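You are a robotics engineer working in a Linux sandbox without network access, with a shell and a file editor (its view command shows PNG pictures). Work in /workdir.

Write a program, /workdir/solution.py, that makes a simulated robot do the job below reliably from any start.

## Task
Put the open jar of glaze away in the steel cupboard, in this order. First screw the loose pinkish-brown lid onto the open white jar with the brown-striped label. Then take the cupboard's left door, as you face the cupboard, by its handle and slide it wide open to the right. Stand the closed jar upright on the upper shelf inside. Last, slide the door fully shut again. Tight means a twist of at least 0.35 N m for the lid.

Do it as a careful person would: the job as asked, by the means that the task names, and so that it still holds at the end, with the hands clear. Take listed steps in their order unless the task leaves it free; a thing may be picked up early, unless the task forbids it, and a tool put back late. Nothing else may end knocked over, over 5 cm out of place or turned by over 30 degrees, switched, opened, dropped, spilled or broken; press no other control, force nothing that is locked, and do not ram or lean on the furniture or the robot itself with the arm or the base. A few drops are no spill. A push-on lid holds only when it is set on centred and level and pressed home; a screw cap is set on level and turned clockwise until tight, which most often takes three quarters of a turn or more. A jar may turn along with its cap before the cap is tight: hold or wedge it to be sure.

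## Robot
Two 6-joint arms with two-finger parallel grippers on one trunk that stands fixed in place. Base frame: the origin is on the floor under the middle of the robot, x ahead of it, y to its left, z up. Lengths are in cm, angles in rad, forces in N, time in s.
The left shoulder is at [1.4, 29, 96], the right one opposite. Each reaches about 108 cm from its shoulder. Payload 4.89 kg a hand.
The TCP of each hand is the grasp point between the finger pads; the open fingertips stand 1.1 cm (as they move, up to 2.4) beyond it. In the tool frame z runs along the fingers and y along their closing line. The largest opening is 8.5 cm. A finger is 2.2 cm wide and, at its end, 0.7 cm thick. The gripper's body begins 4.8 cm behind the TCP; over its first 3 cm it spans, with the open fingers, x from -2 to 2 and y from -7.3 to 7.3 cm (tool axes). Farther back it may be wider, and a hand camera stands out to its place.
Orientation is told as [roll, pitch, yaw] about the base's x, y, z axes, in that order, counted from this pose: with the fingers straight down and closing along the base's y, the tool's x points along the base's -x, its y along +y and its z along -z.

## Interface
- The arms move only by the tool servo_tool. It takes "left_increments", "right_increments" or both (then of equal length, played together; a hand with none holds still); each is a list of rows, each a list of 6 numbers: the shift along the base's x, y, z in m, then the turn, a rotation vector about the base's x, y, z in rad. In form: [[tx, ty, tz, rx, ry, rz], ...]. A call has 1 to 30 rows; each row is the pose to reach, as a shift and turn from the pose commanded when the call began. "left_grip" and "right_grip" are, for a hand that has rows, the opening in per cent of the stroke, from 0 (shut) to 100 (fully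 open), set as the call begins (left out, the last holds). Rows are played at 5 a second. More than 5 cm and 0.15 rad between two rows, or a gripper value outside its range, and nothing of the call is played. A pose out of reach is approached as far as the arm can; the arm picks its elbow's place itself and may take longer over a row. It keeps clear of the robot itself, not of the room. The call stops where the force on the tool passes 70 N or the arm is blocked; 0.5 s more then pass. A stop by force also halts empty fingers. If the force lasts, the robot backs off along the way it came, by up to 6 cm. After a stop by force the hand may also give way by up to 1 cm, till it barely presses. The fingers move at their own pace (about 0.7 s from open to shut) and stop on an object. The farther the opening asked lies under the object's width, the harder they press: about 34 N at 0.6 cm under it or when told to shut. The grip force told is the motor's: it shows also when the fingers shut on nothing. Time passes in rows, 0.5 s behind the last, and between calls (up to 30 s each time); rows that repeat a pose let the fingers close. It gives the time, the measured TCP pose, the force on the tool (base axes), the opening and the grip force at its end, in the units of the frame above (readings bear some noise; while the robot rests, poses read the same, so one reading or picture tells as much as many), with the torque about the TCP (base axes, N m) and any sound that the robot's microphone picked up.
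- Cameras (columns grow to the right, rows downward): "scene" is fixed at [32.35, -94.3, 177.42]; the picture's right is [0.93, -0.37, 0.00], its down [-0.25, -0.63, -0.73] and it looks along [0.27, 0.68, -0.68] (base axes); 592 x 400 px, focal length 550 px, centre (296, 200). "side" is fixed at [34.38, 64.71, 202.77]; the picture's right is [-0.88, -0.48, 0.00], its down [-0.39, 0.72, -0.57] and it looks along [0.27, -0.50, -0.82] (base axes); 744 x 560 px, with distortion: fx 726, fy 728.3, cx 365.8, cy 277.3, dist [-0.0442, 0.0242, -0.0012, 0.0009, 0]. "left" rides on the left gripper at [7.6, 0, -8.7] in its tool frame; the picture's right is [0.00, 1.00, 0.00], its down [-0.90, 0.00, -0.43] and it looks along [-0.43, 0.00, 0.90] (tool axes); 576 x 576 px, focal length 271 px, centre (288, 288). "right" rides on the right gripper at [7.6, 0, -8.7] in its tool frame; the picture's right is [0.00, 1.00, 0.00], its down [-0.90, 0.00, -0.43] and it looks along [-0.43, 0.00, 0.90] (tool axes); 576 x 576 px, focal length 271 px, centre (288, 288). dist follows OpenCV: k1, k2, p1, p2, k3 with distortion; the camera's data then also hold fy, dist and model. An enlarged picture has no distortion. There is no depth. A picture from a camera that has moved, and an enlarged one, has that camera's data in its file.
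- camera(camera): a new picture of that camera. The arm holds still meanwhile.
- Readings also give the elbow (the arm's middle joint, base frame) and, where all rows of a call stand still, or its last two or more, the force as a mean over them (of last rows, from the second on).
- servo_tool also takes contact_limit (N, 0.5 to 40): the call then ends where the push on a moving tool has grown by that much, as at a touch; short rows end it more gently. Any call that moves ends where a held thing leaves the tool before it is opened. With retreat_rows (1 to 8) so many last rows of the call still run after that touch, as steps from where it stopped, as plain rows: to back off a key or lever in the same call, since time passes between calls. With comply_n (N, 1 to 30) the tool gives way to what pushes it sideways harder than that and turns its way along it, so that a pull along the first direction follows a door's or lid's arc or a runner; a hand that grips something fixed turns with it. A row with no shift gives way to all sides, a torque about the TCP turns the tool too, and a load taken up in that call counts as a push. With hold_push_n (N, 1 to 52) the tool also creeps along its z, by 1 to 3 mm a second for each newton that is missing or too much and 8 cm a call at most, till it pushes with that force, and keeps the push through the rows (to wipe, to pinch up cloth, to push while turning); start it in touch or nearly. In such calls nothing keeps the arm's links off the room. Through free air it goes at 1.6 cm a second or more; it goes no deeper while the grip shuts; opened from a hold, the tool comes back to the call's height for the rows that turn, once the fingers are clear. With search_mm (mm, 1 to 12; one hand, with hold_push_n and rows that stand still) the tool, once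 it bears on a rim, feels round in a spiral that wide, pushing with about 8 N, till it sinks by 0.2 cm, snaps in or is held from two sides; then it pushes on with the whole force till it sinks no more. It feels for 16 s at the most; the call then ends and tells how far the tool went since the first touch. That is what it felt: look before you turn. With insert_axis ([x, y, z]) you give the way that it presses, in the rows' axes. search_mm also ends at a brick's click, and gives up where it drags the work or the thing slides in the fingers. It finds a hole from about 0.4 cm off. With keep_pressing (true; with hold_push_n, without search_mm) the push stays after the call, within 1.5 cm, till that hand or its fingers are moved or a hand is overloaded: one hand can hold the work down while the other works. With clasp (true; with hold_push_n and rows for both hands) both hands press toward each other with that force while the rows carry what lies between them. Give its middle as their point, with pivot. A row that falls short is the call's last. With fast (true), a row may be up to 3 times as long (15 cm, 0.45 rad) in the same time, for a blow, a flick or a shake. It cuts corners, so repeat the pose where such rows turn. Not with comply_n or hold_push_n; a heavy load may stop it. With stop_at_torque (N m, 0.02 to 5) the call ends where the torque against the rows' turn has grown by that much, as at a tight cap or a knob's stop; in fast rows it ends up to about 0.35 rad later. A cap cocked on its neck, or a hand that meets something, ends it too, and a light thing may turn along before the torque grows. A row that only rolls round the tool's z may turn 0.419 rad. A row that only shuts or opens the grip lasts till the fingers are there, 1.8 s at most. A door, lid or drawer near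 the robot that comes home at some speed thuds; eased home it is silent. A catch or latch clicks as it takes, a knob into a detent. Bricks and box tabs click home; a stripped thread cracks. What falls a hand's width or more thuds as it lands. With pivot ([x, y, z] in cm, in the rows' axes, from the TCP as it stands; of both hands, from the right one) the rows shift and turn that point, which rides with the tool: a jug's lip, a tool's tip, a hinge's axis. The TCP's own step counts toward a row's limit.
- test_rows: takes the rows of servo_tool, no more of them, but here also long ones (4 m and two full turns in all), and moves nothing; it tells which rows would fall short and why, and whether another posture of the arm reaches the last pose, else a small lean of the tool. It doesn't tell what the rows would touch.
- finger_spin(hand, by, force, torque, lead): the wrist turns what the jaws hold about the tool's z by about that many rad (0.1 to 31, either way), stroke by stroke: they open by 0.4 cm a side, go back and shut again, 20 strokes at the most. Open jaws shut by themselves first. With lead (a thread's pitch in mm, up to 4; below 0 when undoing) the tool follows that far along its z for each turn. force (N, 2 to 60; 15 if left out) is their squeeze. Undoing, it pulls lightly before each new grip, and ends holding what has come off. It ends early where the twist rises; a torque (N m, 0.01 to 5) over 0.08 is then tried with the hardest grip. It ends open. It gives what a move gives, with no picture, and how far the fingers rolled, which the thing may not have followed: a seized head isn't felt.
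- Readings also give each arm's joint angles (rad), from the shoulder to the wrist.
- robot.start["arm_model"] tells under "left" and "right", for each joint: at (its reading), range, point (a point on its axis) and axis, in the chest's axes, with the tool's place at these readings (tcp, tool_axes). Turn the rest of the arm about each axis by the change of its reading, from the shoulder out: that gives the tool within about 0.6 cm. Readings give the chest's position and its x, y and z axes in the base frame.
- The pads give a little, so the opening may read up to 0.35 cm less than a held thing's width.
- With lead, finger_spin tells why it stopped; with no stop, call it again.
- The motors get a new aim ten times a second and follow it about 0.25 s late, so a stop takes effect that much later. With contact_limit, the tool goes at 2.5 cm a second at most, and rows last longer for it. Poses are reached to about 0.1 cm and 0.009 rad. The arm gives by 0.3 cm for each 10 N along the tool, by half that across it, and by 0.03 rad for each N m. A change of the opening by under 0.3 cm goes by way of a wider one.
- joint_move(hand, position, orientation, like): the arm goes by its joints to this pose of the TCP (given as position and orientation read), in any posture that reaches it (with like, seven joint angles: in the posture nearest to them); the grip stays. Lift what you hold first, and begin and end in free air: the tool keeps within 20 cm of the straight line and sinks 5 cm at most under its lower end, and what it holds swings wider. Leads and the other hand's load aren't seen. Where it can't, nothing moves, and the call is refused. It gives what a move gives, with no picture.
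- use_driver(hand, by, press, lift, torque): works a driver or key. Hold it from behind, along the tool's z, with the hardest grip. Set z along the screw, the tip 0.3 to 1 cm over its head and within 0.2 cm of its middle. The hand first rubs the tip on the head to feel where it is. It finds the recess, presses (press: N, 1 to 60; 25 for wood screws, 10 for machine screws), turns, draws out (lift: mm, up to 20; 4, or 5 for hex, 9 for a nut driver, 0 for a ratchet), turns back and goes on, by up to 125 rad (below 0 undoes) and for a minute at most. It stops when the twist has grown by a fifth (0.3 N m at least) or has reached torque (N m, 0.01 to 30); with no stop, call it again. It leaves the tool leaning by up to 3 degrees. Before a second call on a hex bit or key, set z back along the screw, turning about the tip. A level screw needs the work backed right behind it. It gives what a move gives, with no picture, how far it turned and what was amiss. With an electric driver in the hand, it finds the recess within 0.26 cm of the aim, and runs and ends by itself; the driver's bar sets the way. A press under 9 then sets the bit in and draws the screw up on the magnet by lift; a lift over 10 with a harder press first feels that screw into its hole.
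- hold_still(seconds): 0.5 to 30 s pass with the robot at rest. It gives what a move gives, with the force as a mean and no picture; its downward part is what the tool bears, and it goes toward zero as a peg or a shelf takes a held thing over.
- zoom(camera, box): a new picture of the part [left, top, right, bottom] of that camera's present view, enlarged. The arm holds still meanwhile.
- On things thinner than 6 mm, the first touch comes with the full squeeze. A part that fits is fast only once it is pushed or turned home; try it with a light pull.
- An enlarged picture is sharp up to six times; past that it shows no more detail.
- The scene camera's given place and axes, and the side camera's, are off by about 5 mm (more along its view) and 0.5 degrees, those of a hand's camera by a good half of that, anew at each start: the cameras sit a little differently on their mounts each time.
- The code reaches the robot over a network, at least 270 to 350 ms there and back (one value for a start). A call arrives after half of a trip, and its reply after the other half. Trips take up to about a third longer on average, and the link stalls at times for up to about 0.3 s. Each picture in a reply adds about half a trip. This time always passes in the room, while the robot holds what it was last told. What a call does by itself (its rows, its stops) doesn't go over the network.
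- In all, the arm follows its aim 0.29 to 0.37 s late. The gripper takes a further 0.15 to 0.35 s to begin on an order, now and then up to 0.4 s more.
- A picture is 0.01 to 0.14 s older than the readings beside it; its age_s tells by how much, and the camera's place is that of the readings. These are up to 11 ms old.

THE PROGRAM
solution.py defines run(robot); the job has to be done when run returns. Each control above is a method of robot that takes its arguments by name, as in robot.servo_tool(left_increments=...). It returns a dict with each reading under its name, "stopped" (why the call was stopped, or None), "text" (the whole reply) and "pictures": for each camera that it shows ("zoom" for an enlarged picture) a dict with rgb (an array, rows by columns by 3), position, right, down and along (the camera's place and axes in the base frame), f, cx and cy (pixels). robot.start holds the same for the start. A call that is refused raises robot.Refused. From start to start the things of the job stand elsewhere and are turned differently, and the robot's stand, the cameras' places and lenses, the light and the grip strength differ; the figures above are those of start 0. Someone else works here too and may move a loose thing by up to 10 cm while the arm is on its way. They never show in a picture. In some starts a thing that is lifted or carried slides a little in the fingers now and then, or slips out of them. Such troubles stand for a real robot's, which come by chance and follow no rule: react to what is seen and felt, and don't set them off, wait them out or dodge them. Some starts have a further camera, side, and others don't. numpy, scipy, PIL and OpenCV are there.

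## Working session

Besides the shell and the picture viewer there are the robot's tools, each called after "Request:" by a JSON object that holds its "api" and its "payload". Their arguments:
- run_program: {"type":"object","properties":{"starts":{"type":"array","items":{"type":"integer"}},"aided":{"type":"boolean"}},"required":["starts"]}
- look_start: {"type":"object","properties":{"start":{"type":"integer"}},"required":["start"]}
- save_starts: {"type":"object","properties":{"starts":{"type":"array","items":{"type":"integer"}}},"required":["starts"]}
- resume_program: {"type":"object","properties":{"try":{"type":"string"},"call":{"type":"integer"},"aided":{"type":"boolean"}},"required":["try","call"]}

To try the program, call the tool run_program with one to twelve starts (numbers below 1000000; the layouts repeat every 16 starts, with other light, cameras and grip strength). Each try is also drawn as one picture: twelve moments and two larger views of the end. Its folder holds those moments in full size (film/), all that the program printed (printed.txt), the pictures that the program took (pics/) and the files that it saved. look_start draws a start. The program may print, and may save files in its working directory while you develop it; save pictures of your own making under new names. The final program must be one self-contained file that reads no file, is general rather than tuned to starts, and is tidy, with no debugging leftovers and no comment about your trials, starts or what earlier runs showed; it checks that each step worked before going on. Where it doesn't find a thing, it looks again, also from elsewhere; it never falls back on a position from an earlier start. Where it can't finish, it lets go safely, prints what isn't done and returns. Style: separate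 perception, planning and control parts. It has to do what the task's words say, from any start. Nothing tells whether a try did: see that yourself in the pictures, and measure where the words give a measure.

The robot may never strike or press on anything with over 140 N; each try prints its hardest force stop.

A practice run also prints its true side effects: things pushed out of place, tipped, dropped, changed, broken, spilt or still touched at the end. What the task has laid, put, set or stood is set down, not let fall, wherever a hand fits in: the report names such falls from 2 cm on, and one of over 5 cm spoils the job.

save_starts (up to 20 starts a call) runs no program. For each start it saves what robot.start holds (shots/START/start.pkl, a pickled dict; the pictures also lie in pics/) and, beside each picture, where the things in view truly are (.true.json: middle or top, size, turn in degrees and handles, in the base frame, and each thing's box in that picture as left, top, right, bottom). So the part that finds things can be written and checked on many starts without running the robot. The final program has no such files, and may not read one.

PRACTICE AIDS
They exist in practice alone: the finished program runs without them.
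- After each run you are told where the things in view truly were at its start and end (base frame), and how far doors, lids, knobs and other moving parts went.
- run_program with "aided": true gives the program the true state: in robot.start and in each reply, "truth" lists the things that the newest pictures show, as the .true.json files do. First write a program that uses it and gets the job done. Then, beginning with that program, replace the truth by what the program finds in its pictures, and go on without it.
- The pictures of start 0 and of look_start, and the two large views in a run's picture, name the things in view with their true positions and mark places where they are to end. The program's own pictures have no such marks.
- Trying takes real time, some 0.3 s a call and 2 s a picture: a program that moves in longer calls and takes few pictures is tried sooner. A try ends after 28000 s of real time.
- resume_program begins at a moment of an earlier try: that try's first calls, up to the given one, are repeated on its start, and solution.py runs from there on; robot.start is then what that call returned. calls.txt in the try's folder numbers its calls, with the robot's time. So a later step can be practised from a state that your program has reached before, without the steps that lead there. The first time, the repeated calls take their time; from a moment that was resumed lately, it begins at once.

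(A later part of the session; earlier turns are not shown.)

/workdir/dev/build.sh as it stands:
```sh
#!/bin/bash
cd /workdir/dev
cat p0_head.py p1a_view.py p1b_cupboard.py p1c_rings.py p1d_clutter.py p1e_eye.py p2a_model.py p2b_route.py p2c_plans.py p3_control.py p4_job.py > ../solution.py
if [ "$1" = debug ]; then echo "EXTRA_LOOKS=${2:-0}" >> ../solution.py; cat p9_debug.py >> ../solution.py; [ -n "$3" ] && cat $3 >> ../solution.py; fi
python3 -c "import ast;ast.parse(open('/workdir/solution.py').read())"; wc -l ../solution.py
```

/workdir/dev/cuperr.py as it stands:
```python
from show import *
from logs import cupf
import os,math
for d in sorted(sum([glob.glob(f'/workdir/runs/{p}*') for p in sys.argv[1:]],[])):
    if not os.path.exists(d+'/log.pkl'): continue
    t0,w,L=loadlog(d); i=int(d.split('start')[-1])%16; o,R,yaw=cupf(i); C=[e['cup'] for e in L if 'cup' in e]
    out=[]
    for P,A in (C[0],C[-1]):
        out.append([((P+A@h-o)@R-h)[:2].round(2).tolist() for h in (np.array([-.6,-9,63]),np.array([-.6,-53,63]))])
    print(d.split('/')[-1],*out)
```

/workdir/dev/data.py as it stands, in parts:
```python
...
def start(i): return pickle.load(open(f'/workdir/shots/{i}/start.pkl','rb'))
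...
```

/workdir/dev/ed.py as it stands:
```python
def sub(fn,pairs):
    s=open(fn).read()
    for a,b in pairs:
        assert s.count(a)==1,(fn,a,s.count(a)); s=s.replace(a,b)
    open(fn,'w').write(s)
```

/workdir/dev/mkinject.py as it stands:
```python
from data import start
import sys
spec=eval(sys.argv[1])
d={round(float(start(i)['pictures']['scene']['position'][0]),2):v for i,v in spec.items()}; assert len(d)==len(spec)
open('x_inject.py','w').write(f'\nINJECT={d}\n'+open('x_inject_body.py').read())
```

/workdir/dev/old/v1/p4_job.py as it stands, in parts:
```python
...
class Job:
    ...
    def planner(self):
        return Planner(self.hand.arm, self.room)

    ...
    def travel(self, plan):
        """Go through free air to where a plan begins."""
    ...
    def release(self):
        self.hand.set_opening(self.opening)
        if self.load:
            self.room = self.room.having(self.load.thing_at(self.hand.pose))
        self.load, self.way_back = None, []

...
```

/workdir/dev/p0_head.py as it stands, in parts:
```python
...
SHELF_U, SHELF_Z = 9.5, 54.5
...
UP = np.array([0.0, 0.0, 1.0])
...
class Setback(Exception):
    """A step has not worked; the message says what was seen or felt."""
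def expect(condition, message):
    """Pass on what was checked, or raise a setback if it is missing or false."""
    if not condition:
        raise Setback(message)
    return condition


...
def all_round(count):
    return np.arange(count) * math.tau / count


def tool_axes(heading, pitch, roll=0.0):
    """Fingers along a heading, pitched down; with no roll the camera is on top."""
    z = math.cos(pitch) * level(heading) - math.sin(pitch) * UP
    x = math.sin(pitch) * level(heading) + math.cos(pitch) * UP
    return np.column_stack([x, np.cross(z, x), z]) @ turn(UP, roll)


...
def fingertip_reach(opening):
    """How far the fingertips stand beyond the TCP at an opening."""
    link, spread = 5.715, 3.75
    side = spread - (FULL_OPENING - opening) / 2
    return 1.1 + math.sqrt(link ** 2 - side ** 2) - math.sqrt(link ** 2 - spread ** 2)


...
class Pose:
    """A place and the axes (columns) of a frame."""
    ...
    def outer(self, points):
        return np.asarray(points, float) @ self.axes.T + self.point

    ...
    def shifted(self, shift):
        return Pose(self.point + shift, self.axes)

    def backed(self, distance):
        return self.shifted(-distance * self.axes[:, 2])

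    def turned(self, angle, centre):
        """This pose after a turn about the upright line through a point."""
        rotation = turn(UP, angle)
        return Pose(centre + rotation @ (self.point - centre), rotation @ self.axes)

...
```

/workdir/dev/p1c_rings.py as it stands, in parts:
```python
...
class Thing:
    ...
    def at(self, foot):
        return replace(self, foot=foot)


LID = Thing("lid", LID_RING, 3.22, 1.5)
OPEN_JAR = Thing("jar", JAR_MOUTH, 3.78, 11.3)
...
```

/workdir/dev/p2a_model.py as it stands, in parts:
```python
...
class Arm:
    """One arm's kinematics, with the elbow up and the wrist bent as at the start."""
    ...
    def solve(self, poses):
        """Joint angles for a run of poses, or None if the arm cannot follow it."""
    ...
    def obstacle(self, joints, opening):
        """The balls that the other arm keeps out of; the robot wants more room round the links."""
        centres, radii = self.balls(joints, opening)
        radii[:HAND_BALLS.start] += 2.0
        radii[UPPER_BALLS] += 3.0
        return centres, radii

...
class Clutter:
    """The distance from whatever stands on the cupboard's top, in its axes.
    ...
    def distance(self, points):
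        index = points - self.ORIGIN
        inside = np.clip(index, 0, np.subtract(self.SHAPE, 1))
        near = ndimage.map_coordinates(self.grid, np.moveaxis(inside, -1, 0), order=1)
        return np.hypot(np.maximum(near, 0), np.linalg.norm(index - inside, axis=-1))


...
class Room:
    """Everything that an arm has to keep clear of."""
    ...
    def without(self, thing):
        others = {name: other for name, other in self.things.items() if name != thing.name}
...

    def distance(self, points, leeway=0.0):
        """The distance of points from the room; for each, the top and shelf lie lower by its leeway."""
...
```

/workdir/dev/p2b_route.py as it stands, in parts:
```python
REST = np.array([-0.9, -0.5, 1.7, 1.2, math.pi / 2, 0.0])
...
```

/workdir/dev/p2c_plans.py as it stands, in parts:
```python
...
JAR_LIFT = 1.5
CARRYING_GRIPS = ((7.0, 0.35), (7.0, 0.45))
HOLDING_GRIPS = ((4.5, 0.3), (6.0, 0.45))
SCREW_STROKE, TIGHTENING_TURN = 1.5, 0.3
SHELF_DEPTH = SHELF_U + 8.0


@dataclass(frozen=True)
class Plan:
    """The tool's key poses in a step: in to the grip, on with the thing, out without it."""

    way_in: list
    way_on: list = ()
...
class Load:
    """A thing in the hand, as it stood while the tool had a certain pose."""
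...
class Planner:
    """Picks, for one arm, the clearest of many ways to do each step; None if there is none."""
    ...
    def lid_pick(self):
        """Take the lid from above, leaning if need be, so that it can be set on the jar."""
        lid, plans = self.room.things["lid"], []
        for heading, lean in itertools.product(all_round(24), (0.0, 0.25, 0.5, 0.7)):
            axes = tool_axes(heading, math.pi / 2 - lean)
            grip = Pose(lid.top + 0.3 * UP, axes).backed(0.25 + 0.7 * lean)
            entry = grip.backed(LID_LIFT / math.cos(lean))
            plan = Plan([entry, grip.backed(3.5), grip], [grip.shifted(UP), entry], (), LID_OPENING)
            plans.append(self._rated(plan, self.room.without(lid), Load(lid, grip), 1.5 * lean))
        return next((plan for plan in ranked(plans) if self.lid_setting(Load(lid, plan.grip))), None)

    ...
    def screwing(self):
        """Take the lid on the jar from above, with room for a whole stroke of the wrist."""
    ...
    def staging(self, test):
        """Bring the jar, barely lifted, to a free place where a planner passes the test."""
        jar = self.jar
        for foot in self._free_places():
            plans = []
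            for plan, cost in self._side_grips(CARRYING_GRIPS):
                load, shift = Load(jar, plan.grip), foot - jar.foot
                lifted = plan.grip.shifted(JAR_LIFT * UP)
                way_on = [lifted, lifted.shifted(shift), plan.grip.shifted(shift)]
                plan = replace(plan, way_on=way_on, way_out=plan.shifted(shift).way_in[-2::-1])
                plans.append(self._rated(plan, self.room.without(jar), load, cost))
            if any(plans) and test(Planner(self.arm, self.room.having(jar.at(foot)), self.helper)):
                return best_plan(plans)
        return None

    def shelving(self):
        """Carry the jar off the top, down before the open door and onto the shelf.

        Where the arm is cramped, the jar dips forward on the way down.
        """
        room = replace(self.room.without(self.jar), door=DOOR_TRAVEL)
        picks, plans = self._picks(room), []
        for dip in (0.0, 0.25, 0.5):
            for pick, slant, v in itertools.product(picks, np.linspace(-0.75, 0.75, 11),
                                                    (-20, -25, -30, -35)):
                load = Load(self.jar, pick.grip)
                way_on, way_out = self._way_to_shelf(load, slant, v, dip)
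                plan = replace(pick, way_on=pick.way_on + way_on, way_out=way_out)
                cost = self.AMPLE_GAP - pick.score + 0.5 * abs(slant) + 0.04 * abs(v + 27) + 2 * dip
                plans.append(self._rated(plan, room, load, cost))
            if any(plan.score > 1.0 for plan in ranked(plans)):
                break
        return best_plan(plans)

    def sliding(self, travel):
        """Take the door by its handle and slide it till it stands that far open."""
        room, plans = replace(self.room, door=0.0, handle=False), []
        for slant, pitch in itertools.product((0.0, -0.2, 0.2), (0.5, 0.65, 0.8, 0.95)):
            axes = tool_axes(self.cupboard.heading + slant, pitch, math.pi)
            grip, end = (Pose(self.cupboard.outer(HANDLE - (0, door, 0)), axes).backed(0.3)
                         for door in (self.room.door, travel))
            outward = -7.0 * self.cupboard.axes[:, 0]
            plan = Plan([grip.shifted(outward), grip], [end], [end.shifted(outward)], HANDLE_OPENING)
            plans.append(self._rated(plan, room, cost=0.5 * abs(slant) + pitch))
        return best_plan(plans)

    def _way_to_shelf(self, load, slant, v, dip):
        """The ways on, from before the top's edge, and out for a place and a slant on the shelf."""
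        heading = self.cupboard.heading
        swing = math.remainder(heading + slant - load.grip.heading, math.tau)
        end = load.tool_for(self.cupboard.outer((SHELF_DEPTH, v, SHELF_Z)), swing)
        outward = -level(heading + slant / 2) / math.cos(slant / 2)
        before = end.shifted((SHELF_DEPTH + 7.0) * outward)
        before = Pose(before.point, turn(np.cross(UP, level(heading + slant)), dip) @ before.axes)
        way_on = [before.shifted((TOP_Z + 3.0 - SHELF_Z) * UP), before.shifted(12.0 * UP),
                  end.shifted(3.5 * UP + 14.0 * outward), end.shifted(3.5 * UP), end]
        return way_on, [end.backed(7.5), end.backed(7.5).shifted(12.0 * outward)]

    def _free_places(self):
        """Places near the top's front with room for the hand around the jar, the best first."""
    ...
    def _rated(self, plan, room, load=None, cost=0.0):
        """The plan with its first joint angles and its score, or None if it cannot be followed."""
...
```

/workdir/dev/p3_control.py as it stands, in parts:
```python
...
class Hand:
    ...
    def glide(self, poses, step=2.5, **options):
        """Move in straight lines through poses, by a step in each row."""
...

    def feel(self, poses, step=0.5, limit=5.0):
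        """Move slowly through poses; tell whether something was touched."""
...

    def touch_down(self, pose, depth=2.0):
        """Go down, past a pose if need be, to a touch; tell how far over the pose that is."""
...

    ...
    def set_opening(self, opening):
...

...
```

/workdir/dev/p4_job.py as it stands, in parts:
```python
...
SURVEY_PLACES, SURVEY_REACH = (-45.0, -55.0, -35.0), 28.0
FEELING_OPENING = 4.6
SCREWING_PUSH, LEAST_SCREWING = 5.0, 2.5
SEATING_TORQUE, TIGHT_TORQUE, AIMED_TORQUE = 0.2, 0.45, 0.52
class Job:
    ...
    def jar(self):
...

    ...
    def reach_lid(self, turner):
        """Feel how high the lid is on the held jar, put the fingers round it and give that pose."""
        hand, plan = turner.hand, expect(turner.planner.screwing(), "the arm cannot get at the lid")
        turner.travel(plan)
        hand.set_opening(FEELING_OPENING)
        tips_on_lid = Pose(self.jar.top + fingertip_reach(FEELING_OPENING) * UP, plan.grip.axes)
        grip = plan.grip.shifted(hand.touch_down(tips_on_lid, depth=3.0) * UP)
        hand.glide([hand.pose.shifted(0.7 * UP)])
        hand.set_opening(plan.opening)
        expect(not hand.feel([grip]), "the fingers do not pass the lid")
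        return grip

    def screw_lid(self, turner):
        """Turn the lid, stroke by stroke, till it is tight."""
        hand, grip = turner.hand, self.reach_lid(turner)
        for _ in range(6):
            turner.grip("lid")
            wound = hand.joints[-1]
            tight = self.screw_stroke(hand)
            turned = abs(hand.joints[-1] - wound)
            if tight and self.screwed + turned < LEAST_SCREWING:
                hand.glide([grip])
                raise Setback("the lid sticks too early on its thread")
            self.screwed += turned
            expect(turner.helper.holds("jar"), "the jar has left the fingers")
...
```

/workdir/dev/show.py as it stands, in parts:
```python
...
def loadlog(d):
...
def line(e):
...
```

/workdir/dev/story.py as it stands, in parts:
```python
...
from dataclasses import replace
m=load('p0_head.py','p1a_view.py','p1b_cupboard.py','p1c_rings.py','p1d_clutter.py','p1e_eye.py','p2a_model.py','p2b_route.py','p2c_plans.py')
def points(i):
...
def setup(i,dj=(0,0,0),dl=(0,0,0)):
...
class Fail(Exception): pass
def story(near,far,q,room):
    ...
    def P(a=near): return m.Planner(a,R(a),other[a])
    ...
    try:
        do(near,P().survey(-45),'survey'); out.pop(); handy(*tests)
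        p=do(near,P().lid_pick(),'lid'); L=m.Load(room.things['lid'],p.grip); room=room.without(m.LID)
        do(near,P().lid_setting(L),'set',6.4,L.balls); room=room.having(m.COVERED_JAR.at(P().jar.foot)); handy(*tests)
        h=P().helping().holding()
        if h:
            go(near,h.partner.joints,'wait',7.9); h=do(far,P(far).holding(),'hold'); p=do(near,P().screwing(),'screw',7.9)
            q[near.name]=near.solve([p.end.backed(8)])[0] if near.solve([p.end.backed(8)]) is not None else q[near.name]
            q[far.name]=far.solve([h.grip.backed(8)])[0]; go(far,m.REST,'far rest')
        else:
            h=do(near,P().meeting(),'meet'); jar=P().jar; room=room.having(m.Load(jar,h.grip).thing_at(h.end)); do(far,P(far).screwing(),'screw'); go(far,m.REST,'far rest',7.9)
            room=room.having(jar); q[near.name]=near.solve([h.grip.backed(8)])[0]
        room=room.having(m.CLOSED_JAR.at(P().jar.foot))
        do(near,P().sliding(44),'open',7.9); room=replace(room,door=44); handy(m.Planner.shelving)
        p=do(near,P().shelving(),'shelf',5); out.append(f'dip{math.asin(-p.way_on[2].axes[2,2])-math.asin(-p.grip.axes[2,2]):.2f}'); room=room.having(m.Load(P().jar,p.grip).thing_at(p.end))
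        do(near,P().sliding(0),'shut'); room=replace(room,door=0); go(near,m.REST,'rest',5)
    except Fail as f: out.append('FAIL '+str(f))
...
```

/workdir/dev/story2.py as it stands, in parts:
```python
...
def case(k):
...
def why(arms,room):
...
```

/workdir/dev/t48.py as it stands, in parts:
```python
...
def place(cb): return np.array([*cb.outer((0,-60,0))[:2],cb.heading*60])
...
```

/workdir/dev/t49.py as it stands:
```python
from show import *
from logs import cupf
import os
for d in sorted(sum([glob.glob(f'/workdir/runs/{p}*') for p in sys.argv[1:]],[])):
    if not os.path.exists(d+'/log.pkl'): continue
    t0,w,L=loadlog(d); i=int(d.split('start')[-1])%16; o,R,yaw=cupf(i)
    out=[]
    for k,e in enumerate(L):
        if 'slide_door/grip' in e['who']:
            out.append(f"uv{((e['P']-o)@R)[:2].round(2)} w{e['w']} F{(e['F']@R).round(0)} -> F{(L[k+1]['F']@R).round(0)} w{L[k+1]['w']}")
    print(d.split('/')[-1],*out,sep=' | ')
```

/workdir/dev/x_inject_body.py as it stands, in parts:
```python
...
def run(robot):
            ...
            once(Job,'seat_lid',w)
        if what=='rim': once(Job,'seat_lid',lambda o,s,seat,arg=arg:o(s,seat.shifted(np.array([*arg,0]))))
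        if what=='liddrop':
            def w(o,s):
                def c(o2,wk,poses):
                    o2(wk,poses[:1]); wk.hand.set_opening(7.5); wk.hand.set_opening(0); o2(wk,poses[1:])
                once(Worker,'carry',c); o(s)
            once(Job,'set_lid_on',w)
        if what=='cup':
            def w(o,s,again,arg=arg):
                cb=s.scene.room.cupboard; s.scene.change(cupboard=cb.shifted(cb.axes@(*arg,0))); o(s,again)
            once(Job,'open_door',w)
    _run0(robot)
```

```bash
cd /workdir/dev; cat > t51.py <<'EOF'
from story2 import *
import itertools
from collections import Counter
for k in (106,29,78,9,6,69,73,92,60):
    arms,q,room,tag=case(k); room=replace(room,parked=arms[1].obstacle(m.REST,8.5)); P=m.Planner(arms[0],room,arms[1]); r=replace(room,door=0.0,handle=False); ok=[]
    for slant,pitch,roll,dz in itertools.product((0,-.2,.2,-.4,.4,-.6,.6),(0.2,0.35,0.5,0.65,0.8,0.95,1.1),(math.pi,0),(0,3)):
        axes=m.tool_axes(P.cupboard.heading+slant,pitch,roll)
        grip,end=(m.Pose(P.cupboard.outer(m.HANDLE-(0,d,-dz)),axes).backed(0.3) for d in (0,44)); o=-7*P.cupboard.axes[:,0]
        p=P._rated(m.Plan([grip.shifted(o),grip],[end],[end.shifted(o)],5.0),r)
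        if p: ok.append((slant,pitch,round(roll),dz,round(float(p.score),1)))
    print(tag,len(ok),ok[:8])
EOF
python3 t51.py
```

```text
106 yaw -45 rob [-85 -35] base [-51. -60.] jar [ 27. -33.] right reach [83, 68] 11 [(-0.2, 1.1, 3, 3, 0.7), (-0.4, 1.1, 3, 0, 0.6), (-0.4, 1.1, 3, 3, 1.2), (0.4, 1.1, 3, 3, 0.8), (-0.6, 0.95, 3, 0, 0.6), (-0.6, 0.95, 3, 3, 0.6), (-0.6, 0.95, 0, 0, 0.6), (-0.6, 0.95, 0, 3, 0.6)]
29 yaw -45 rob [-80 -40] base [-46. -65.] jar [  5. -54.] right reach [52, 64] 5 [(-0.4, 1.1, 3, 3, 1.1), (-0.6, 0.95, 3, 0, 0.6), (-0.6, 0.95, 3, 3, 0.6), (-0.6, 0.95, 0, 0, 0.6), (-0.6, 0.95, 0, 3, 0.6)]
78 yaw -45 rob [-80 -35] base [-46. -60.] jar [  7. -49.] right reach [54, 63] 1 [(0.6, 1.1, 3, 3, 0.7)]
9 yaw 0 rob [-50 -30] base [-44. -72.] jar [  5. -50.] right reach [53, 63] 1 [(0.6, 1.1, 3, 3, 0.7)]
6 yaw 45 rob [-80 -75] base [-46. -50.] jar [ 13. -42.] left reach [60, 63] 1 [(-0.6, 1.1, 3, 3, 0.7)]
69 yaw 45 rob [-80 -80] base [-46. -55.] jar [ 14. -39.] left reach [62, 63] 2 [(-0.4, 1.1, 3, 3, 1.0), (-0.6, 1.1, 3, 3, 0.7)]
73 yaw 45 rob [-80 -55] base [-46. -30.] jar [ 16. -46.] left reach [65, 69] 9 [(0, 1.1, 3, 3, 1.2), (-0.2, 1.1, 3, 3, 1.4), (0.2, 1.1, 3, 3, 1.3), (-0.4, 1.1, 3, 0, 0.7), (-0.4, 1.1, 3, 3, 1.2), (0.4, 1.1, 3, 3, 1.2), (-0.6, 1.1, 3, 0, 0.7), (-0.6, 1.1, 3, 3, 0.7)]
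92 yaw 45 rob [-85 -85] base [-51. -60.] jar [  4. -48.] left reach [56, 68] 14 [(0, 1.1, 3, 3, 1.5), (-0.2, 1.1, 3, 0, 0.7), (-0.2, 1.1, 3, 3, 1.7), (0.2, 1.1, 3, 3, 0.9), (-0.4, 1.1, 3, 0, 1.2), (-0.4, 1.1, 3, 3, 1.2), (0.4, 1.1, 3, 3, 0.7), (-0.6, 0.95, 3, 0, 0.6)]
60 yaw -45 rob [-85 -30] base [-51. -55.] jar [ 34. -57.] right reach [85, 68] 5 [(0.4, 1.1, 3, 3, 1.2), (-0.6, 1.1, 3, 0, 0.7), (-0.6, 1.1, 3, 3, 0.7), (0.6, 1.1, 3, 0, 0.7), (0.6, 1.1, 3, 3, 0.7)]
```

```bash
cd /workdir/dev; cat > /tmp/e3.py <<'EOF'
import sys; sys.path.insert(0,'/workdir/dev')
from ed import sub
sub('p2c_plans.py',[
("(0.0, 0.25, 0.5, 0.7)):","(0.0, 0.25, 0.5, 0.7, 0.9)):"),
("""            plans.append(self._rated(plan, self.room.without(lid), Load(lid, grip), 1.5 * lean))
""","""            cost = 1.5 * lean + 4.0 * max(0.0, lean - 0.7)
            plans.append(self._rated(plan, self.room.without(lid), Load(lid, grip), cost))
"""),
("""        for foot in self._free_places():
""","""        for lift, foot in itertools.product((JAR_LIFT, JAR_LIFT + LID.height), self._free_places()):
"""),
("""                lifted = plan.grip.shifted(JAR_LIFT * UP)
                way_on = [lifted, lifted.shifted(shift), plan.grip.shifted(shift)]
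""","""                lifted = plan.grip.shifted(lift * UP)
                way_on = [lifted, lifted.shifted(shift), plan.grip.shifted(shift)]
"""),
("""        Where the arm is cramped, the jar dips forward on the way down.
""","""        Where the arm is cramped, the jar dips forward on the way down; where it is stretched,
        the jar goes in less deep.
"""),
("""        for dip in (0.0, 0.25, 0.5):
            for pick, slant, v in itertools.product(picks, np.linspace(-0.75, 0.75, 11),
                                                    (-20, -25, -30, -35)):
                load = Load(self.jar, pick.grip)
                way_on, way_out = self._way_to_shelf(load, slant, v, dip)
                plan = replace(pick, way_on=pick.way_on + way_on, way_out=way_out)
                cost = self.AMPLE_GAP - pick.score + 0.5 * abs(slant) + 0.04 * abs(v + 27) + 2 * dip
                plans.append(self._rated(plan, room, load, cost))
""","""        for dip, short in ((0.0, 0.0), (0.25, 0.0), (0.5, 0.0), (0.0, 2.5)):
            for pick, slant, v in itertools.product(picks, np.linspace(-0.75, 0.75, 11),
                                                    range(-40, -15, 5)):
                load = Load(self.jar, pick.grip)
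                way_on, way_out = self._way_to_shelf(load, (SHELF_DEPTH - short, v), slant, dip)
                plan = replace(pick, way_on=pick.way_on + way_on, way_out=way_out)
                cost = 0.5 * abs(slant) + 0.04 * abs(v + 27) + 2.0 * dip + 0.4 * short
                plans.append(self._rated(plan, room, load, cost + self.AMPLE_GAP - pick.score))
"""),
("def _way_to_shelf(self, load, slant, v, dip):","def _way_to_shelf(self, load, place, slant, dip):"),
("self.cupboard.outer((SHELF_DEPTH, v, SHELF_Z)), swing)","self.cupboard.outer((*place, SHELF_Z)), swing)"),
("end.shifted((SHELF_DEPTH + 7.0) * outward)","end.shifted((place[0] + 7.0) * outward)"),
])
EOF
python3 /tmp/e3.py
cat > story3.py <<'EOF'
from story2 import *
import itertools
if __name__=='__main__':
  cases=list(itertools.product((55,60,70,80,85),(15,25,30,35),range(4)))
  for k in range(int(sys.argv[1]),len(cases),2):
    x,y,_=cases[k]; rng=np.random.default_rng(3000+k); s=start(k%16)
    while True:
        J=np.array([rng.uniform(3,34),rng.uniform(-60,-30),90]); cl=m.Clutter(base,max(18,J[0])+14)
        if not 63<x+J[0]<101 or np.linalg.norm(J[:2]-(17,-57))<11 or (cl.distance(np.array([J+(0,0,6),J+(0,0,11)]))<6.5).any(): continue
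        break
    cb=m.Pose(np.array([x,y,0.]),np.eye(3)); arms=[m.Arm(w,s) for w in('right','left')]; q={'right':m.REST.copy(),'left':m.REST}
    room=m.Room(cb,cl,{'jar':m.OPEN_JAR.at(cb.outer(J)),'lid':m.LID.at(cb.outer([17,-57,90]))})
    t=time.time(); out=story(*arms,q,room); t=time.time()-t
    print(k,x,y,J[:2].round(),out,f'{t:.0f}s',*(why(arms,room) if 'FAIL' in out else ()),flush=True)
EOF
timeout 560 python3 story3.py 0 > /tmp/s3a.txt 2>&1 & timeout 560 python3 story3.py 1 > /tmp/s3b.txt 2>&1; wait; cat /tmp/s3[ab].txt | grep -c . ; cat /tmp/s3[ab].txt | sort -n | grep -E "FAIL|Error|^[0-9]* 8[05] "
```

```text
49
0 55 15 [ 22. -33.] stage 2.1 [  8. -33.] lid 3.0 set 3.0 hold 5.1 screw 3.0 FAIL NO open 7s pickjar LH-S LH-S LHMS LH-S LH-S LH-S NODOOR
TypeError: 'NoneType' object is not subscriptable
1 55 15 [ 25. -31.] stage 0.5 [  8. -33.] lid 3.0 set 2.9 hold 5.1 screw 3.0 FAIL NO open 7s pickjar LH-S LH-S LHMS LH-S LH-S LHMS NODOOR
2 55 15 [  8. -39.] lid 3.0 set 2.9 hold 4.4 screw 3.0 FAIL NO open 7s pickjar LHMS LH-S LH-S LH-S LH-S LHMS NODOOR
3 55 15 [ 20. -35.] stage 2.8 [  8. -36.] lid 3.0 set 2.9 hold 5.0 screw 3.0 FAIL NO open 7s pickjar LH-S LH-S LHMS LH-S LH-S LHMS NODOOR
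48 80 15 [  8. -41.] lid 2.3 set 3.0 hold 3.3 screw 2.1 open 1.4 shelf 2.1 dip0.00 shut 1.4 8s
50 80 15 [  6. -32.] lid 2.3 set 2.9 hold 5.1 screw 2.1 open 1.4 shelf 2.1 dip0.00 shut 1.4 7s
52 80 25 [ 17. -45.] stage 2.2 [  6. -54.] lid -0.7 set 3.0 hold 4.4 screw 2.5 open 1.2 shelf 1.3 dip0.00 shut 1.2 6s
54 80 25 [  4. -44.] lid 2.2 set 2.9 hold 5.5 screw 2.6 open 1.3 shelf 1.4 dip0.00 shut 1.3 6s
56 80 30 [  8. -46.] stage 2.8 [  6. -54.] lid -0.5 set 3.0 hold 4.9 screw 2.4 open 0.8 shelf 0.3 dip0.00 shut 0.8 12s
58 80 30 [  7. -31.] stage 2.3 [  6. -54.] lid -0.5 set 3.0 hold 4.9 screw 2.4 open 0.7 shelf 0.3 dip0.00 shut 0.7 12s
60 80 35 [  4. -49.] FAIL UNWORKABLE 60s pickjar -HM- -H-- LHM- -H-- LH-- -H-- door
62 80 35 [ 10. -36.] FAIL UNWORKABLE 53s pickjar -HM- -HM- LHM- -H-- LH-- -H-- door
64 85 15 [ 14. -46.] stage 2.8 [  6. -39.] lid 2.2 set 3.0 meet 3.2 screw 0.5 open 1.4 shelf 0.8 dip0.00 shut 1.4 29s
66 85 15 [  6. -40.] stage 2.8 [  6. -39.] lid 2.2 set 3.0 meet 3.2 screw 0.5 open 1.4 shelf 0.8 dip0.00 shut 1.4 29s
68 85 25 [  6. -42.] stage 2.8 [  6. -51.] lid 0.6 set 3.0 meet 3.5 screw 0.7 open 0.7 shelf -1.2 dip0.00 shut 0.7 25s
70 85 25 [  9. -49.] stage 2.8 [  6. -51.] lid 0.6 set 3.0 meet 3.5 screw 0.7 open 0.7 shelf -1.2 dip0.00 shut 0.7 24s
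```

```bash
cd /workdir/dev; cat > /tmp/e4.py <<'EOF'
import sys; sys.path.insert(0,'/workdir/dev')
from ed import sub
sub('p2c_plans.py',[
("""CARRYING_GRIPS = ((7.0, 0.35), (7.0, 0.45))
HOLDING_GRIPS = ((4.5, 0.3), (6.0, 0.45))
SCREW_STROKE, TIGHTENING_TURN = 1.5, 0.3
SHELF_DEPTH = SHELF_U + 8.0
""","""SCREW_STROKE, TIGHTENING_TURN = 1.5, 0.3
SHELF_DEPTH = SHELF_U + 8.0

# Ways to take things: the hand's lean from upright, or the grip's height and the fingers' pitch.
LID_LEANS = (0.0, 0.25, 0.5, 0.7, 0.9)
CARRYING_GRIPS = ((7.0, 0.35), (7.0, 0.45))
HOLDING_GRIPS = ((4.5, 0.3), (6.0, 0.45))
HANDLE_GRIPS = ((0.0, 0.5), (0.0, 0.65), (0.0, 0.8), (0.0, 0.95), (3.0, 1.1))
"""),
("all_round(24), (0.0, 0.25, 0.5, 0.7, 0.9)):","all_round(24), LID_LEANS):"),
("""        for slant, pitch in itertools.product((0.0, -0.2, 0.2), (0.5, 0.65, 0.8, 0.95)):
""","""        for slant, (height, pitch) in itertools.product(np.linspace(-0.4, 0.4, 5), HANDLE_GRIPS):
"""),
("HANDLE - (0, door, 0)), axes)","HANDLE + (0, -door, height)), axes)"),
("cost=0.5 * abs(slant) + pitch))","cost=abs(slant) + pitch + 0.3 * height))"),
])
sub('story.py',[("q[far.name]=far.solve([h.grip.backed(8)])[0]; go","q[far.name]=next(j for j in (far.solve([h.grip.backed(b)]) for b in (8,4.5,2.5,0)) if j is not None)[0]; go")])
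sub('p4_job.py',[
('''        """Feel how high the lid is on the held jar, put the fingers round it and give that pose."""
        hand, plan = turner.hand, expect(turner.planner.screwing(), "the arm cannot get at the lid")
        turner.travel(plan)
        hand.set_opening(FEELING_OPENING)
        tips_on_lid = Pose(self.jar.top + fingertip_reach(FEELING_OPENING) * UP, plan.grip.axes)
        grip = plan.grip.shifted(hand.touch_down(tips_on_lid, depth=3.0) * UP)
        hand.glide([hand.pose.shifted(0.7 * UP)])
        hand.set_opening(plan.opening)
        expect(not hand.feel([grip]), "the fingers do not pass the lid")
        return grip
''','''        """Feel how high the lid is on the held jar, put the fingers round it and give that pose.

        A lid that is too high sits askew; pinching it from two sides lets it drop over the neck.
        """
        hand, plan = turner.hand, expect(turner.planner.screwing(), "the arm cannot get at the lid")
        tips_on_lid = Pose(self.jar.top + fingertip_reach(FEELING_OPENING) * UP, plan.grip.axes)
        turner.travel(plan)
        for _ in range(3):
            hand.set_opening(FEELING_OPENING)
            height = hand.touch_down(tips_on_lid, depth=3.0)
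            hand.glide([hand.pose.shifted(0.7 * UP)])
            hand.set_opening(plan.opening)
            grip = plan.grip.shifted(min(height, 0.0) * UP)
            expect(not hand.feel([grip]), "the fingers do not pass the lid")
            if height < ASKEW_HEIGHT:
                return grip
            for pose in (grip.turned(-SCREW_STROKE, self.jar.foot), grip):
                hand.glide([pose])
                turner.grip("lid")
                turner.release()
            hand.glide(plan.way_in[:1])
        raise Setback("the lid sits askew")
'''),
("FEELING_OPENING = 4.6\n","FEELING_OPENING, ASKEW_HEIGHT = 4.6, 0.55\n"),
])
EOF
python3 /tmp/e4.py
cat > t52.py <<'EOF'
from story2 import *
for i in range(16):
    near,far,q,room=setup(i); room=replace(room,parked=far.obstacle(m.REST,8.5)); P=m.Planner(near,room,far); p=P.sliding(44); z=P.cupboard.axes.T@p.grip.axes[:,2]
    print(i,'slant %.2f pitch %.2f z %.1f score %.1f'%(math.atan2(z[1],z[0]),math.asin(-z[2]),p.grip.point[2],p.score))
s=start(0)
for x,y in ((55,15),(55,20),(55,30),(50,25),(50,30),(60,15)):
    cb=m.Pose(np.array([x,y,0.]),np.eye(3)); near,far=[m.Arm(w,s) for w in('right','left')]
    P=m.Planner(near,m.Room(cb,m.Clutter(),parked=far.obstacle(m.REST,8.5)),far); p=P.sliding(44)
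    if p: z=p.grip.axes[:,2]; print(x,y,'slant %.2f pitch %.2f z %.1f score %.1f'%(math.atan2(z[1],z[0]),math.asin(-z[2]),p.grip.point[2],p.score))
    else: print(x,y,None)
EOF
python3 t52.py; python3 story.py plain 0 1 2 3 4 5 6 7 > /tmp/pa.txt & python3 story.py plain 8 9 10 11 12 13 14 15 > /tmp/pb.txt; wait; cat /tmp/p[ab].txt
```

```text
0 slant 0.00 pitch 0.50 z 63.1 score 1.4
1 slant 0.00 pitch 0.65 z 63.2 score 1.3
2 slant -0.00 pitch 0.95 z 63.2 score 1.2
3 slant 0.00 pitch 0.50 z 63.1 score 1.4
4 slant 0.00 pitch 0.50 z 63.1 score 1.4
5 slant 0.00 pitch 0.50 z 63.1 score 1.4
6 slant 0.00 pitch 0.50 z 63.1 score 1.4
7 slant 0.00 pitch 0.95 z 63.2 score 0.5
8 slant 0.00 pitch 0.50 z 63.1 score 1.4
9 slant 0.00 pitch 0.50 z 63.1 score 1.4
10 slant 0.00 pitch 0.50 z 63.1 score 1.4
11 slant 0.00 pitch 0.65 z 63.2 score 1.3
12 slant 0.00 pitch 0.95 z 63.2 score 0.5
13 slant 0.00 pitch 0.65 z 63.2 score 1.2
14 slant 0.00 pitch 0.80 z 63.2 score 1.2
15 slant 0.00 pitch 0.50 z 63.1 score 1.4
55 15 slant 0.00 pitch 1.10 z 66.3 score 0.2
55 20 slant -0.20 pitch 0.95 z 63.2 score 0.4
55 30 slant 0.00 pitch 0.95 z 63.2 score 0.7
50 25 None
50 30 None
60 15 slant 0.00 pitch 0.95 z 63.2 score 1.2
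0 [ 16. -45.] stage 2.9 [  8. -45.] lid 2.6 set 2.9 hold 5.1 screw 2.8 open 1.4 shelf 2.7 dip0.00 shut 1.4 7s
1 [  5. -51.] lid 1.9 set 3.0 hold 5.1 screw 2.7 open 1.3 shelf 1.4 dip0.00 shut 1.3 6s
2 [ 23. -37.] stage 1.1 [  8. -48.] lid 3.0 set 3.0 meet 3.3 screw 1.0 open 1.2 shelf 2.3 dip0.00 shut 1.2 23s
3 [ 19. -47.] stage 2.4 [  6. -51.] lid 1.1 set 3.0 hold 3.3 screw 2.6 open 1.4 shelf 2.0 dip-0.00 shut 1.4 5s
4 [  6. -43.] lid 2.6 set 2.9 hold 5.9 screw 2.9 open 1.4 shelf 2.4 dip0.00 shut 1.4 6s
5 [  4. -46.] lid 2.6 set 3.0 hold 5.9 screw 3.0 open 1.4 shelf 2.7 dip0.00 shut 1.4 6s
6 [  8. -33.] lid 2.6 set 2.9 hold 4.9 screw 2.6 open 1.4 shelf 2.8 dip0.00 shut 1.4 7s
7 [ 28. -51.] stage 1.0 [  8. -48.] lid 3.0 set 3.0 hold 4.8 screw 3.0 open 0.5 shelf 0.8 dip0.50 shut 0.5 12s
8 [ 11. -43.] stage 2.8 [  6. -48.] lid 2.6 set 3.0 hold 5.8 screw 3.0 open 1.4 shelf 2.4 dip0.00 shut 1.4 7s
9 [ 15. -38.] stage 2.9 [  8. -39.] lid 2.6 set 3.0 hold 5.1 screw 2.8 open 1.4 shelf 2.8 dip0.00 shut 1.4 7s
10 [  8. -40.] lid 2.6 set 3.0 hold 5.1 screw 2.8 open 1.4 shelf 2.8 dip0.00 shut 1.4 6s
11 [  5. -59.] lid 3.0 set 3.0 hold 5.8 screw 2.9 open 1.3 shelf 2.8 dip-0.00 shut 1.3 6s
12 [ 34. -30.] stage 0.5 [  8. -33.] lid 3.0 set 2.9 hold 5.1 screw 2.8 open 0.5 shelf 0.7 dip0.50 shut 0.5 12s
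13 [  3. -55.] lid 2.6 set 3.0 hold 5.9 screw 3.0 open 1.2 shelf 1.9 dip0.00 shut 1.2 6s
14 [ 26. -39.] stage 2.2 [  8. -39.] lid 3.0 set 2.9 hold 5.1 screw 2.8 open 1.2 shelf 2.8 dip0.00 shut 1.2 7s
15 [  5. -33.] lid 2.6 set 2.9 hold 5.7 screw 2.7 open 1.4 shelf 2.7 dip0.00 shut 1.4 6s
```

```bash
cd /workdir/dev; cat > /tmp/e5.py <<'EOF'
import sys; sys.path.insert(0,'/workdir/dev')
from ed import sub
sub('p4_job.py',[("grip = plan.grip.shifted(min(height, 0.0) * UP)","grip = plan.grip.shifted(height * UP) if height < ASKEW_HEIGHT else plan.grip")])
sub('x_inject_body.py',[("        if what=='cup':","        if what=='set': globals().update(arg[0])\n        if what=='cup':")])
EOF
python3 /tmp/e5.py
python3 mkinject.py "{52:[('cock',0.5,0.0)],36:[('cock',0.0,0.5),('set',dict(SHELF_DEPTH=15.0))],37:[('cock',-0.4,-0.35)],49:[('set',dict(LID_LEANS=(0.9,)))],51:[('set',dict(LID_LEANS=(0.9,)))],44:[('set',dict(HANDLE_GRIPS=((3.0,1.1),)))]}"; ./build.sh debug 1 x_inject.py
```

```text
1713 ../solution.py
```

Request:
{"api": "run_program", "payload": {"starts": [52,36,37,49,51,44], "aided": true}}

```text
start 52: the program ran to its end; ended at 390 s after 196 calls; force stops 0; side effects: none; picture: runs/030_start52/film.png
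truly, at the start (base frame, cm): glaze jar middle [80.6, -18.3, 95.6], turned 40.0 degrees; left glaze cupboard sliding door middle [79.2, -8.4, 52.8], slid to 0.0 (shut 0.0, open 44.0); lid middle [92.0, -32.0, 90.7], turned 180.0 degrees
truly, at the end (base frame, cm): glaze jar middle [92.4, -5.5, 60.1], turned 47.0 degrees; left glaze cupboard sliding door middle [79.2, -8.4, 52.8], slid to -0.0 (shut 0.0, open 44.0)
truly, parts that move: left glaze cupboard sliding door slides from 0 (shut) to 440 (open) mm: 0 at the start, 0 to 440 on the way, -0 at the end; right glaze cupboard sliding door slides from 0 (shut) to 440 (open) mm: 0 at the start, 0 to 0 on the way, 0 at the end
injections [('cock', 0.5, 0.0)]
  [inject at seat_lid after entry 23 ]
touch 0.8483226754793236
The jar is closed and put away, and the door is shut.

start 36: the program ran to its end; ended at 370 s after 183 calls; force stops 0; side effects: none; picture: runs/030_start36/film.png
truly, at the start (base frame, cm): glaze jar middle [80.6, -18.3, 95.6], turned 40.0 degrees; left glaze cupboard sliding door middle [79.2, -8.4, 52.8], slid to 0.0 (shut 0.0, open 44.0); lid middle [92.0, -32.0, 90.7], turned -180.0 degrees
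truly, at the end (base frame, cm): glaze jar middle [90.3, -4.8, 60.1], turned 46.0 degrees; left glaze cupboard sliding door middle [79.2, -8.4, 52.8], slid to -0.0 (shut 0.0, open 44.0)
truly, parts that move: left glaze cupboard sliding door slides from 0 (shut) to 440 (open) mm: 0 at the start, 0 to 440 on the way, -0 at the end; right glaze cupboard sliding door slides from 0 (shut) to 440 (open) mm: 0 at the start, 0 to 0 on the way, 0 at the end
injections [('cock', 0.0, 0.5), ('set', {'SHELF_DEPTH': 15.0})]
  [inject at seat_lid after entry 23 ]
touch 0.8676306280887189
The jar is closed and put away, and the door is shut.

start 37: the program ran to its end; ended at 385 s after 185 calls; force stops 0; side effects: none; picture: runs/030_start37/film.png
truly, at the start (base frame, cm): glaze jar middle [74.0, -16.0, 95.6], turned -13.0 degrees; left glaze cupboard sliding door middle [74.2, -3.4, 52.8], slid to 0.0 (shut 0.0, open 44.0)
truly, at the end (base frame, cm): glaze jar middle [87.9, 0.2, 60.1], turned -20.0 degrees; left glaze cupboard sliding door middle [74.2, -3.4, 52.8], slid to 0.0 (shut 0.0, open 44.0)
truly, parts that move: left glaze cupboard sliding door slides from 0 (shut) to 440 (open) mm: 0 at the start, 0 to 440 on the way, 0 at the end; right glaze cupboard sliding door slides from 0 (shut) to 440 (open) mm: 0 at the start, 0 to 0 on the way, 0 at the end
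injections [('cock', -0.4, -0.35)]
  [inject at seat_lid after entry 25 ]
touch 0.8976727237655382
The jar is closed and put away, and the door is shut.

start 49: the program ran to its end; ended at 341 s after 162 calls; force stops 0; side effects: none; picture: runs/030_start49/film.png
truly, at the start (base frame, cm): glaze jar middle [84.9, -26.4, 95.6], turned -5.0 degrees; left glaze cupboard sliding door middle [84.2, -8.4, 52.8], slid to 0.0 (shut 0.0, open 44.0)
truly, at the end (base frame, cm): glaze jar middle [95.6, -4.8, 60.1], turned 6.0 degrees; left glaze cupboard sliding door middle [84.2, -8.4, 52.8], slid to -0.0 (shut 0.0, open 44.0)
truly, parts that move: left glaze cupboard sliding door slides from 0 (shut) to 440 (open) mm: 0 at the start, 0 to 440 on the way, -0 at the end; right glaze cupboard sliding door slides from 0 (shut) to 440 (open) mm: 0 at the start, 0 to 0 on the way, 0 at the end
injections [('set', {'LID_LEANS': (0.9,)})]
The jar is closed and put away, and the door is shut.

start 51: the program ran to its end; ended at 390 s after 193 calls; force stops 0; side effects: none; picture: runs/030_start51/film.png
truly, at the start (base frame, cm): glaze jar middle [99.0, -26.6, 95.6], turned 102.0 degrees; left glaze cupboard sliding door middle [84.2, -13.4, 52.8], slid to 0.0 (shut 0.0, open 44.0)
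truly, at the end (base frame, cm): glaze jar middle [97.6, -10.0, 60.1], turned 119.0 degrees; left glaze cupboard sliding door middle [84.2, -13.4, 52.8], slid to 0.0 (shut 0.0, open 44.0)
truly, parts that move: left glaze cupboard sliding door slides from 0 (shut) to 440 (open) mm: 0 at the start, 0 to 440 on the way, 0 at the end; right glaze cupboard sliding door slides from 0 (shut) to 440 (open) mm: 0 at the start, 0 to 0 on the way, 0 at the end
injections [('set', {'LID_LEANS': (0.9,)})]
The jar is closed and put away, and the door is shut.

start 44: the program ran to its end; ended at 408 s after 185 calls; force stops 0; side effects: none; picture: runs/030_start44/film.png
truly, at the start (base frame, cm): glaze jar middle [89.1, -5.1, 95.6], turned 88.0 degrees; left glaze cupboard sliding door middle [59.2, -8.4, 52.8], slid to 0.0 (shut 0.0, open 44.0); rinsing bowl middle [71.0, 7.0, 93.6], turned 180.0 degrees; lid middle [72.0, -32.0, 90.7], turned 180.0 degrees
truly, at the end (base frame, cm): glaze jar middle [72.6, -0.1, 60.1], turned 87.0 degrees; left glaze cupboard sliding door middle [59.2, -8.4, 52.8], slid to -0.0 (shut 0.0, open 44.0)
truly, parts that move: left glaze cupboard sliding door slides from 0 (shut) to 440 (open) mm: 0 at the start, 0 to 440 on the way, -0 at the end; right glaze cupboard sliding door slides from 0 (shut) to 440 (open) mm: 0 at the start, 0 to 0 on the way, 0 at the end
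injections [('set', {'HANDLE_GRIPS': ((3.0, 1.1),)})]
The jar is closed and put away, and the door is shut.
```

```bash
cd /workdir/dev; python3 twists.py 030_; python3 cuperr.py 030_; python3 t49.py 030_; python3 - <<'EOF'
from show import *
for d in sorted(glob.glob('/workdir/runs/029_*')+glob.glob('/workdir/runs/030_*')+glob.glob('/workdir/runs/025_*')):
    t0,w,L=loadlog(d); print(d[-11:],[(e['n'],e['who'].split('/')[-3],n) for e in L for n in e['notes'] if 'heard' in n], 'maxF',max((round(float(np.linalg.norm(e['F']))),e['who'].split('/')[-3]) for e in L if e['control']!='camera'))
EOF
```

```text
030_start36 grip 37.2 | taps [rel 157 dz 6.0 t18] 105.19 104.08 
    w6.45 F6 1.50:T-0.02/dz-0.09/F5,4 
    w6.36 F7 1.49:T0.06/dz-0.09/F6,5 
    w6.43 F7 1.39:T-0.31/dz-0.08/F1,0! 1.41:T0.27 1.43:T0.22 1.46:T0.32 1.49:T0.4 1.52:T0.33 1.55:T0.5 1.58:T0.49 1.61:T0.54 [rel 267 dz 5.3 t0]
030_start37 grip 33.4 | taps [rel 175 dz 6.0 t18] 104.95 104.1 
    w6.49 F4 1.49:T0.08/dz-0.09/F4,6 
    w6.34 F5 1.49:T0.05/dz-0.06/F4,3 
    w6.39 F4 1.38:T-0.26/dz-0.11/F1,-1! 1.40:T0.17 1.43:T0.23 1.45:T0.35 1.48:T0.36 1.51:T0.42 1.54:T0.37 1.57:T0.45 1.60:T0.47 1.62:T0.51 1.66:T0.62 [rel 274 dz 5.3 t0]
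030_start44 grip 40.3 | taps 102.52 [rel 75 dz 5.6 t0] 104.11 
    w6.48 F2 1.50:T0.09/dz-0.10/F4,5 
    w6.42 F0 1.50:T0.07/dz-0.09/F6,5 
    w6.4 F2 1.38:T-0.3/dz-0.07/F2,0! 1.40:T0.29 1.42:T0.33 1.45:T0.36 1.48:T0.44 1.51:T0.46 1.54:T0.52 [rel 177 dz 5.3 t0]
030_start49 grip 28.6 | taps 103.06 [rel 182 dz 5.6 t0] 104.11 
    w6.43 F2 1.50:T0.04/dz-0.10/F1,6 
    w6.36 F0 1.50:T0.05/dz-0.09/F2,4 
    w6.44 F3 1.37:T-0.31/dz-0.06/F1,1! 1.38:T0.23 1.41:T0.29 1.44:T0.34 1.47:T0.39 1.50:T0.45 1.53:T0.48 1.56:T0.54 [rel 283 dz 5.3 t0]
030_start51 grip 41.3 | taps 102.83 [rel 79 dz 5.6 t0] 104.13 
    w6.43 F1 1.50:T0.0/dz-0.08/F1,3 
    w6.35 F2 1.50:T0.06/dz-0.07/F4,4 
    w6.44 F3 1.36:T-0.29/dz-0.07/F2,1! 1.37:T0.24 1.40:T0.19 1.43:T0.32 1.45:T0.35 1.48:T0.4 1.51:T0.49 1.54:T0.47 1.57:T0.53 [rel 178 dz 5.3 t0]
030_start52 grip 45.3 | taps [rel 157 dz 6.0 t21] 104.96 104.08 
    w6.47 F8 1.49:T0.09/dz-0.11/F6,6 
    w6.42 F8 1.49:T0.13/dz-0.10/F10,5 
    w6.4 F4 1.33:T-0.24/dz-0.09/F0,-0! 1.35:T0.21 1.38:T0.25 1.41:T0.32 1.43:T0.33 1.47:T0.4 1.49:T0.43 1.52:T0.48 1.55:T0.47 1.58:T0.57 [rel 245 dz 5.3 t0]
030_start36 [[-0.31, 0.34], [-0.22, 0.34]] [[-0.16, 0.09], [-0.07, 0.09]]
030_start37 [[0.05, -0.2], [0.69, -0.19]] [[0.03, 0.27], [-0.14, 0.27]]
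030_start44 [[-0.19, -0.38], [-0.03, -0.38]] [[-0.15, -0.17], [-0.03, -0.17]]
030_start49 [[0.67, 0.17], [0.42, 0.17]] [[0.33, 0.27], [0.11, 0.27]]
030_start51 [[0.15, 0.12], [-0.04, 0.12]] [[0.25, 0.07], [0.06, 0.07]]
030_start52 [[1.03, -0.73], [0.68, -0.73]] [[-0.28, -0.54], [-0.19, -0.54]]
030_start36 | uv[-0.84 -9.06] w1.06 F[1. 1. 0.] -> F[ 4.  1. -5.] w1.06 | uv[ -0.85 -52.95] w1.1 F[ 1. -1. -1.] -> F[ 9. -1.  1.] w1.1
030_start37 | uv[-0.85 -8.99] w1.08 F[-3. -9. -0.] -> F[2. 2. 2.] w1.08 | uv[ -0.98 -52.99] w1.08 F[1. 3. 0.] -> F[-4. -2.  0.] w1.08
030_start44 | uv[-0.85 -9.17] w1.1 F[-1. -0. -0.] -> F[-4.  2. -0.] w1.1 | uv[ -0.72 -53.03] w1.11 F[1. 2. 0.] -> F[ 7. -2.  1.] w1.11
030_start49 | uv[-0.44 -9.04] w1.09 F[-3. -5.  0.] -> F[8. 2. 3.] w1.09 | uv[ -0.81 -53.03] w1.07 F[ 1.  3. -0.] -> F[-7. -2.  2.] w1.07
030_start51 | uv[-0.62 -9.1 ] w1.08 F[-1. -2.  0.] -> F[5. 2. 2.] w1.08 | uv[ -0.93 -53.  ] w1.07 F[1. 2. 0.] -> F[-10.  -2.   2.] w1.07
030_start52 | uv[-1.15 -9.74] w1.07 F[-0.  2.  2.] -> F[-2.  1.  8.] w1.14 | uv[ -1.1  -53.03] w1.09 F[0. 0. 0.] -> F[ 6. -2.  3.] w1.09Traceback (most recent call last):
  File "<stdin>", line 3, in <module>
  File "<stdin>", line 3, in <genexpr>
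IndexError: list index out of range
```

```bash
cd /workdir/dev; cat > sounds.py <<'EOF'
from show import *
import os
for d in sorted(sum([glob.glob(f'/workdir/runs/{p}*') for p in sys.argv[1:]],[])):
    if not os.path.exists(d+'/log.pkl'): continue
    t0,w,L=loadlog(d); W=lambda e:'/'.join(e['who'].split('/')[-3:-1])
    print(d.split('/')[-1],[(e['n'],W(e),n) for e in L for n in e['notes'] if 'heard' in n], 'maxF',max((round(float(np.linalg.norm(e['F']))),e['n'],W(e)) for e in L if e['control']!='camera'))
EOF
python3 sounds.py 025 029 030
```

```text
025_start17 [] maxF (13, 74, 'slide_door/ease_home')
025_start23 [] maxF (13, 154, 'slide_door/ease_home')
025_start24 [] maxF (12, 131, 'slide_door/ease_home')
025_start25 [] maxF (14, 133, 'slide_door/ease_home')
025_start50 [] maxF (28, 148, 'slide_door')
025_start60 [] maxF (13, 138, 'slide_door/ease_home')
029_start130 [] maxF (14, 116, 'slide_door/ease_home')
029_start21 [] maxF (14, 140, 'slide_door/ease_home')
029_start22 [] maxF (14, 20, 'c/set_opening')
029_start41 [] maxF (13, 169, 'slide_door/ease_home')
029_start48 [] maxF (15, 180, 'slide_door/ease_home')
029_start52 [] maxF (18, 71, 'grip/set_opening')
030_start36 [] maxF (13, 89, 'slide_door/ease_home')
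030_start37 [(128, 'ease_home/feel', 'heard: thud')] maxF (13, 92, 'slide_door/ease_home')
030_start44 [(127, 'ease_home/feel', 'heard: thud')] maxF (15, 129, 'slide_door/ease_home')
030_start49 [] maxF (15, 71, 'ease_home/feel')
030_start51 [] maxF (16, 95, 'slide_door/ease_home')
030_start52 [] maxF (13, 135, 'slide_door/ease_home')
```

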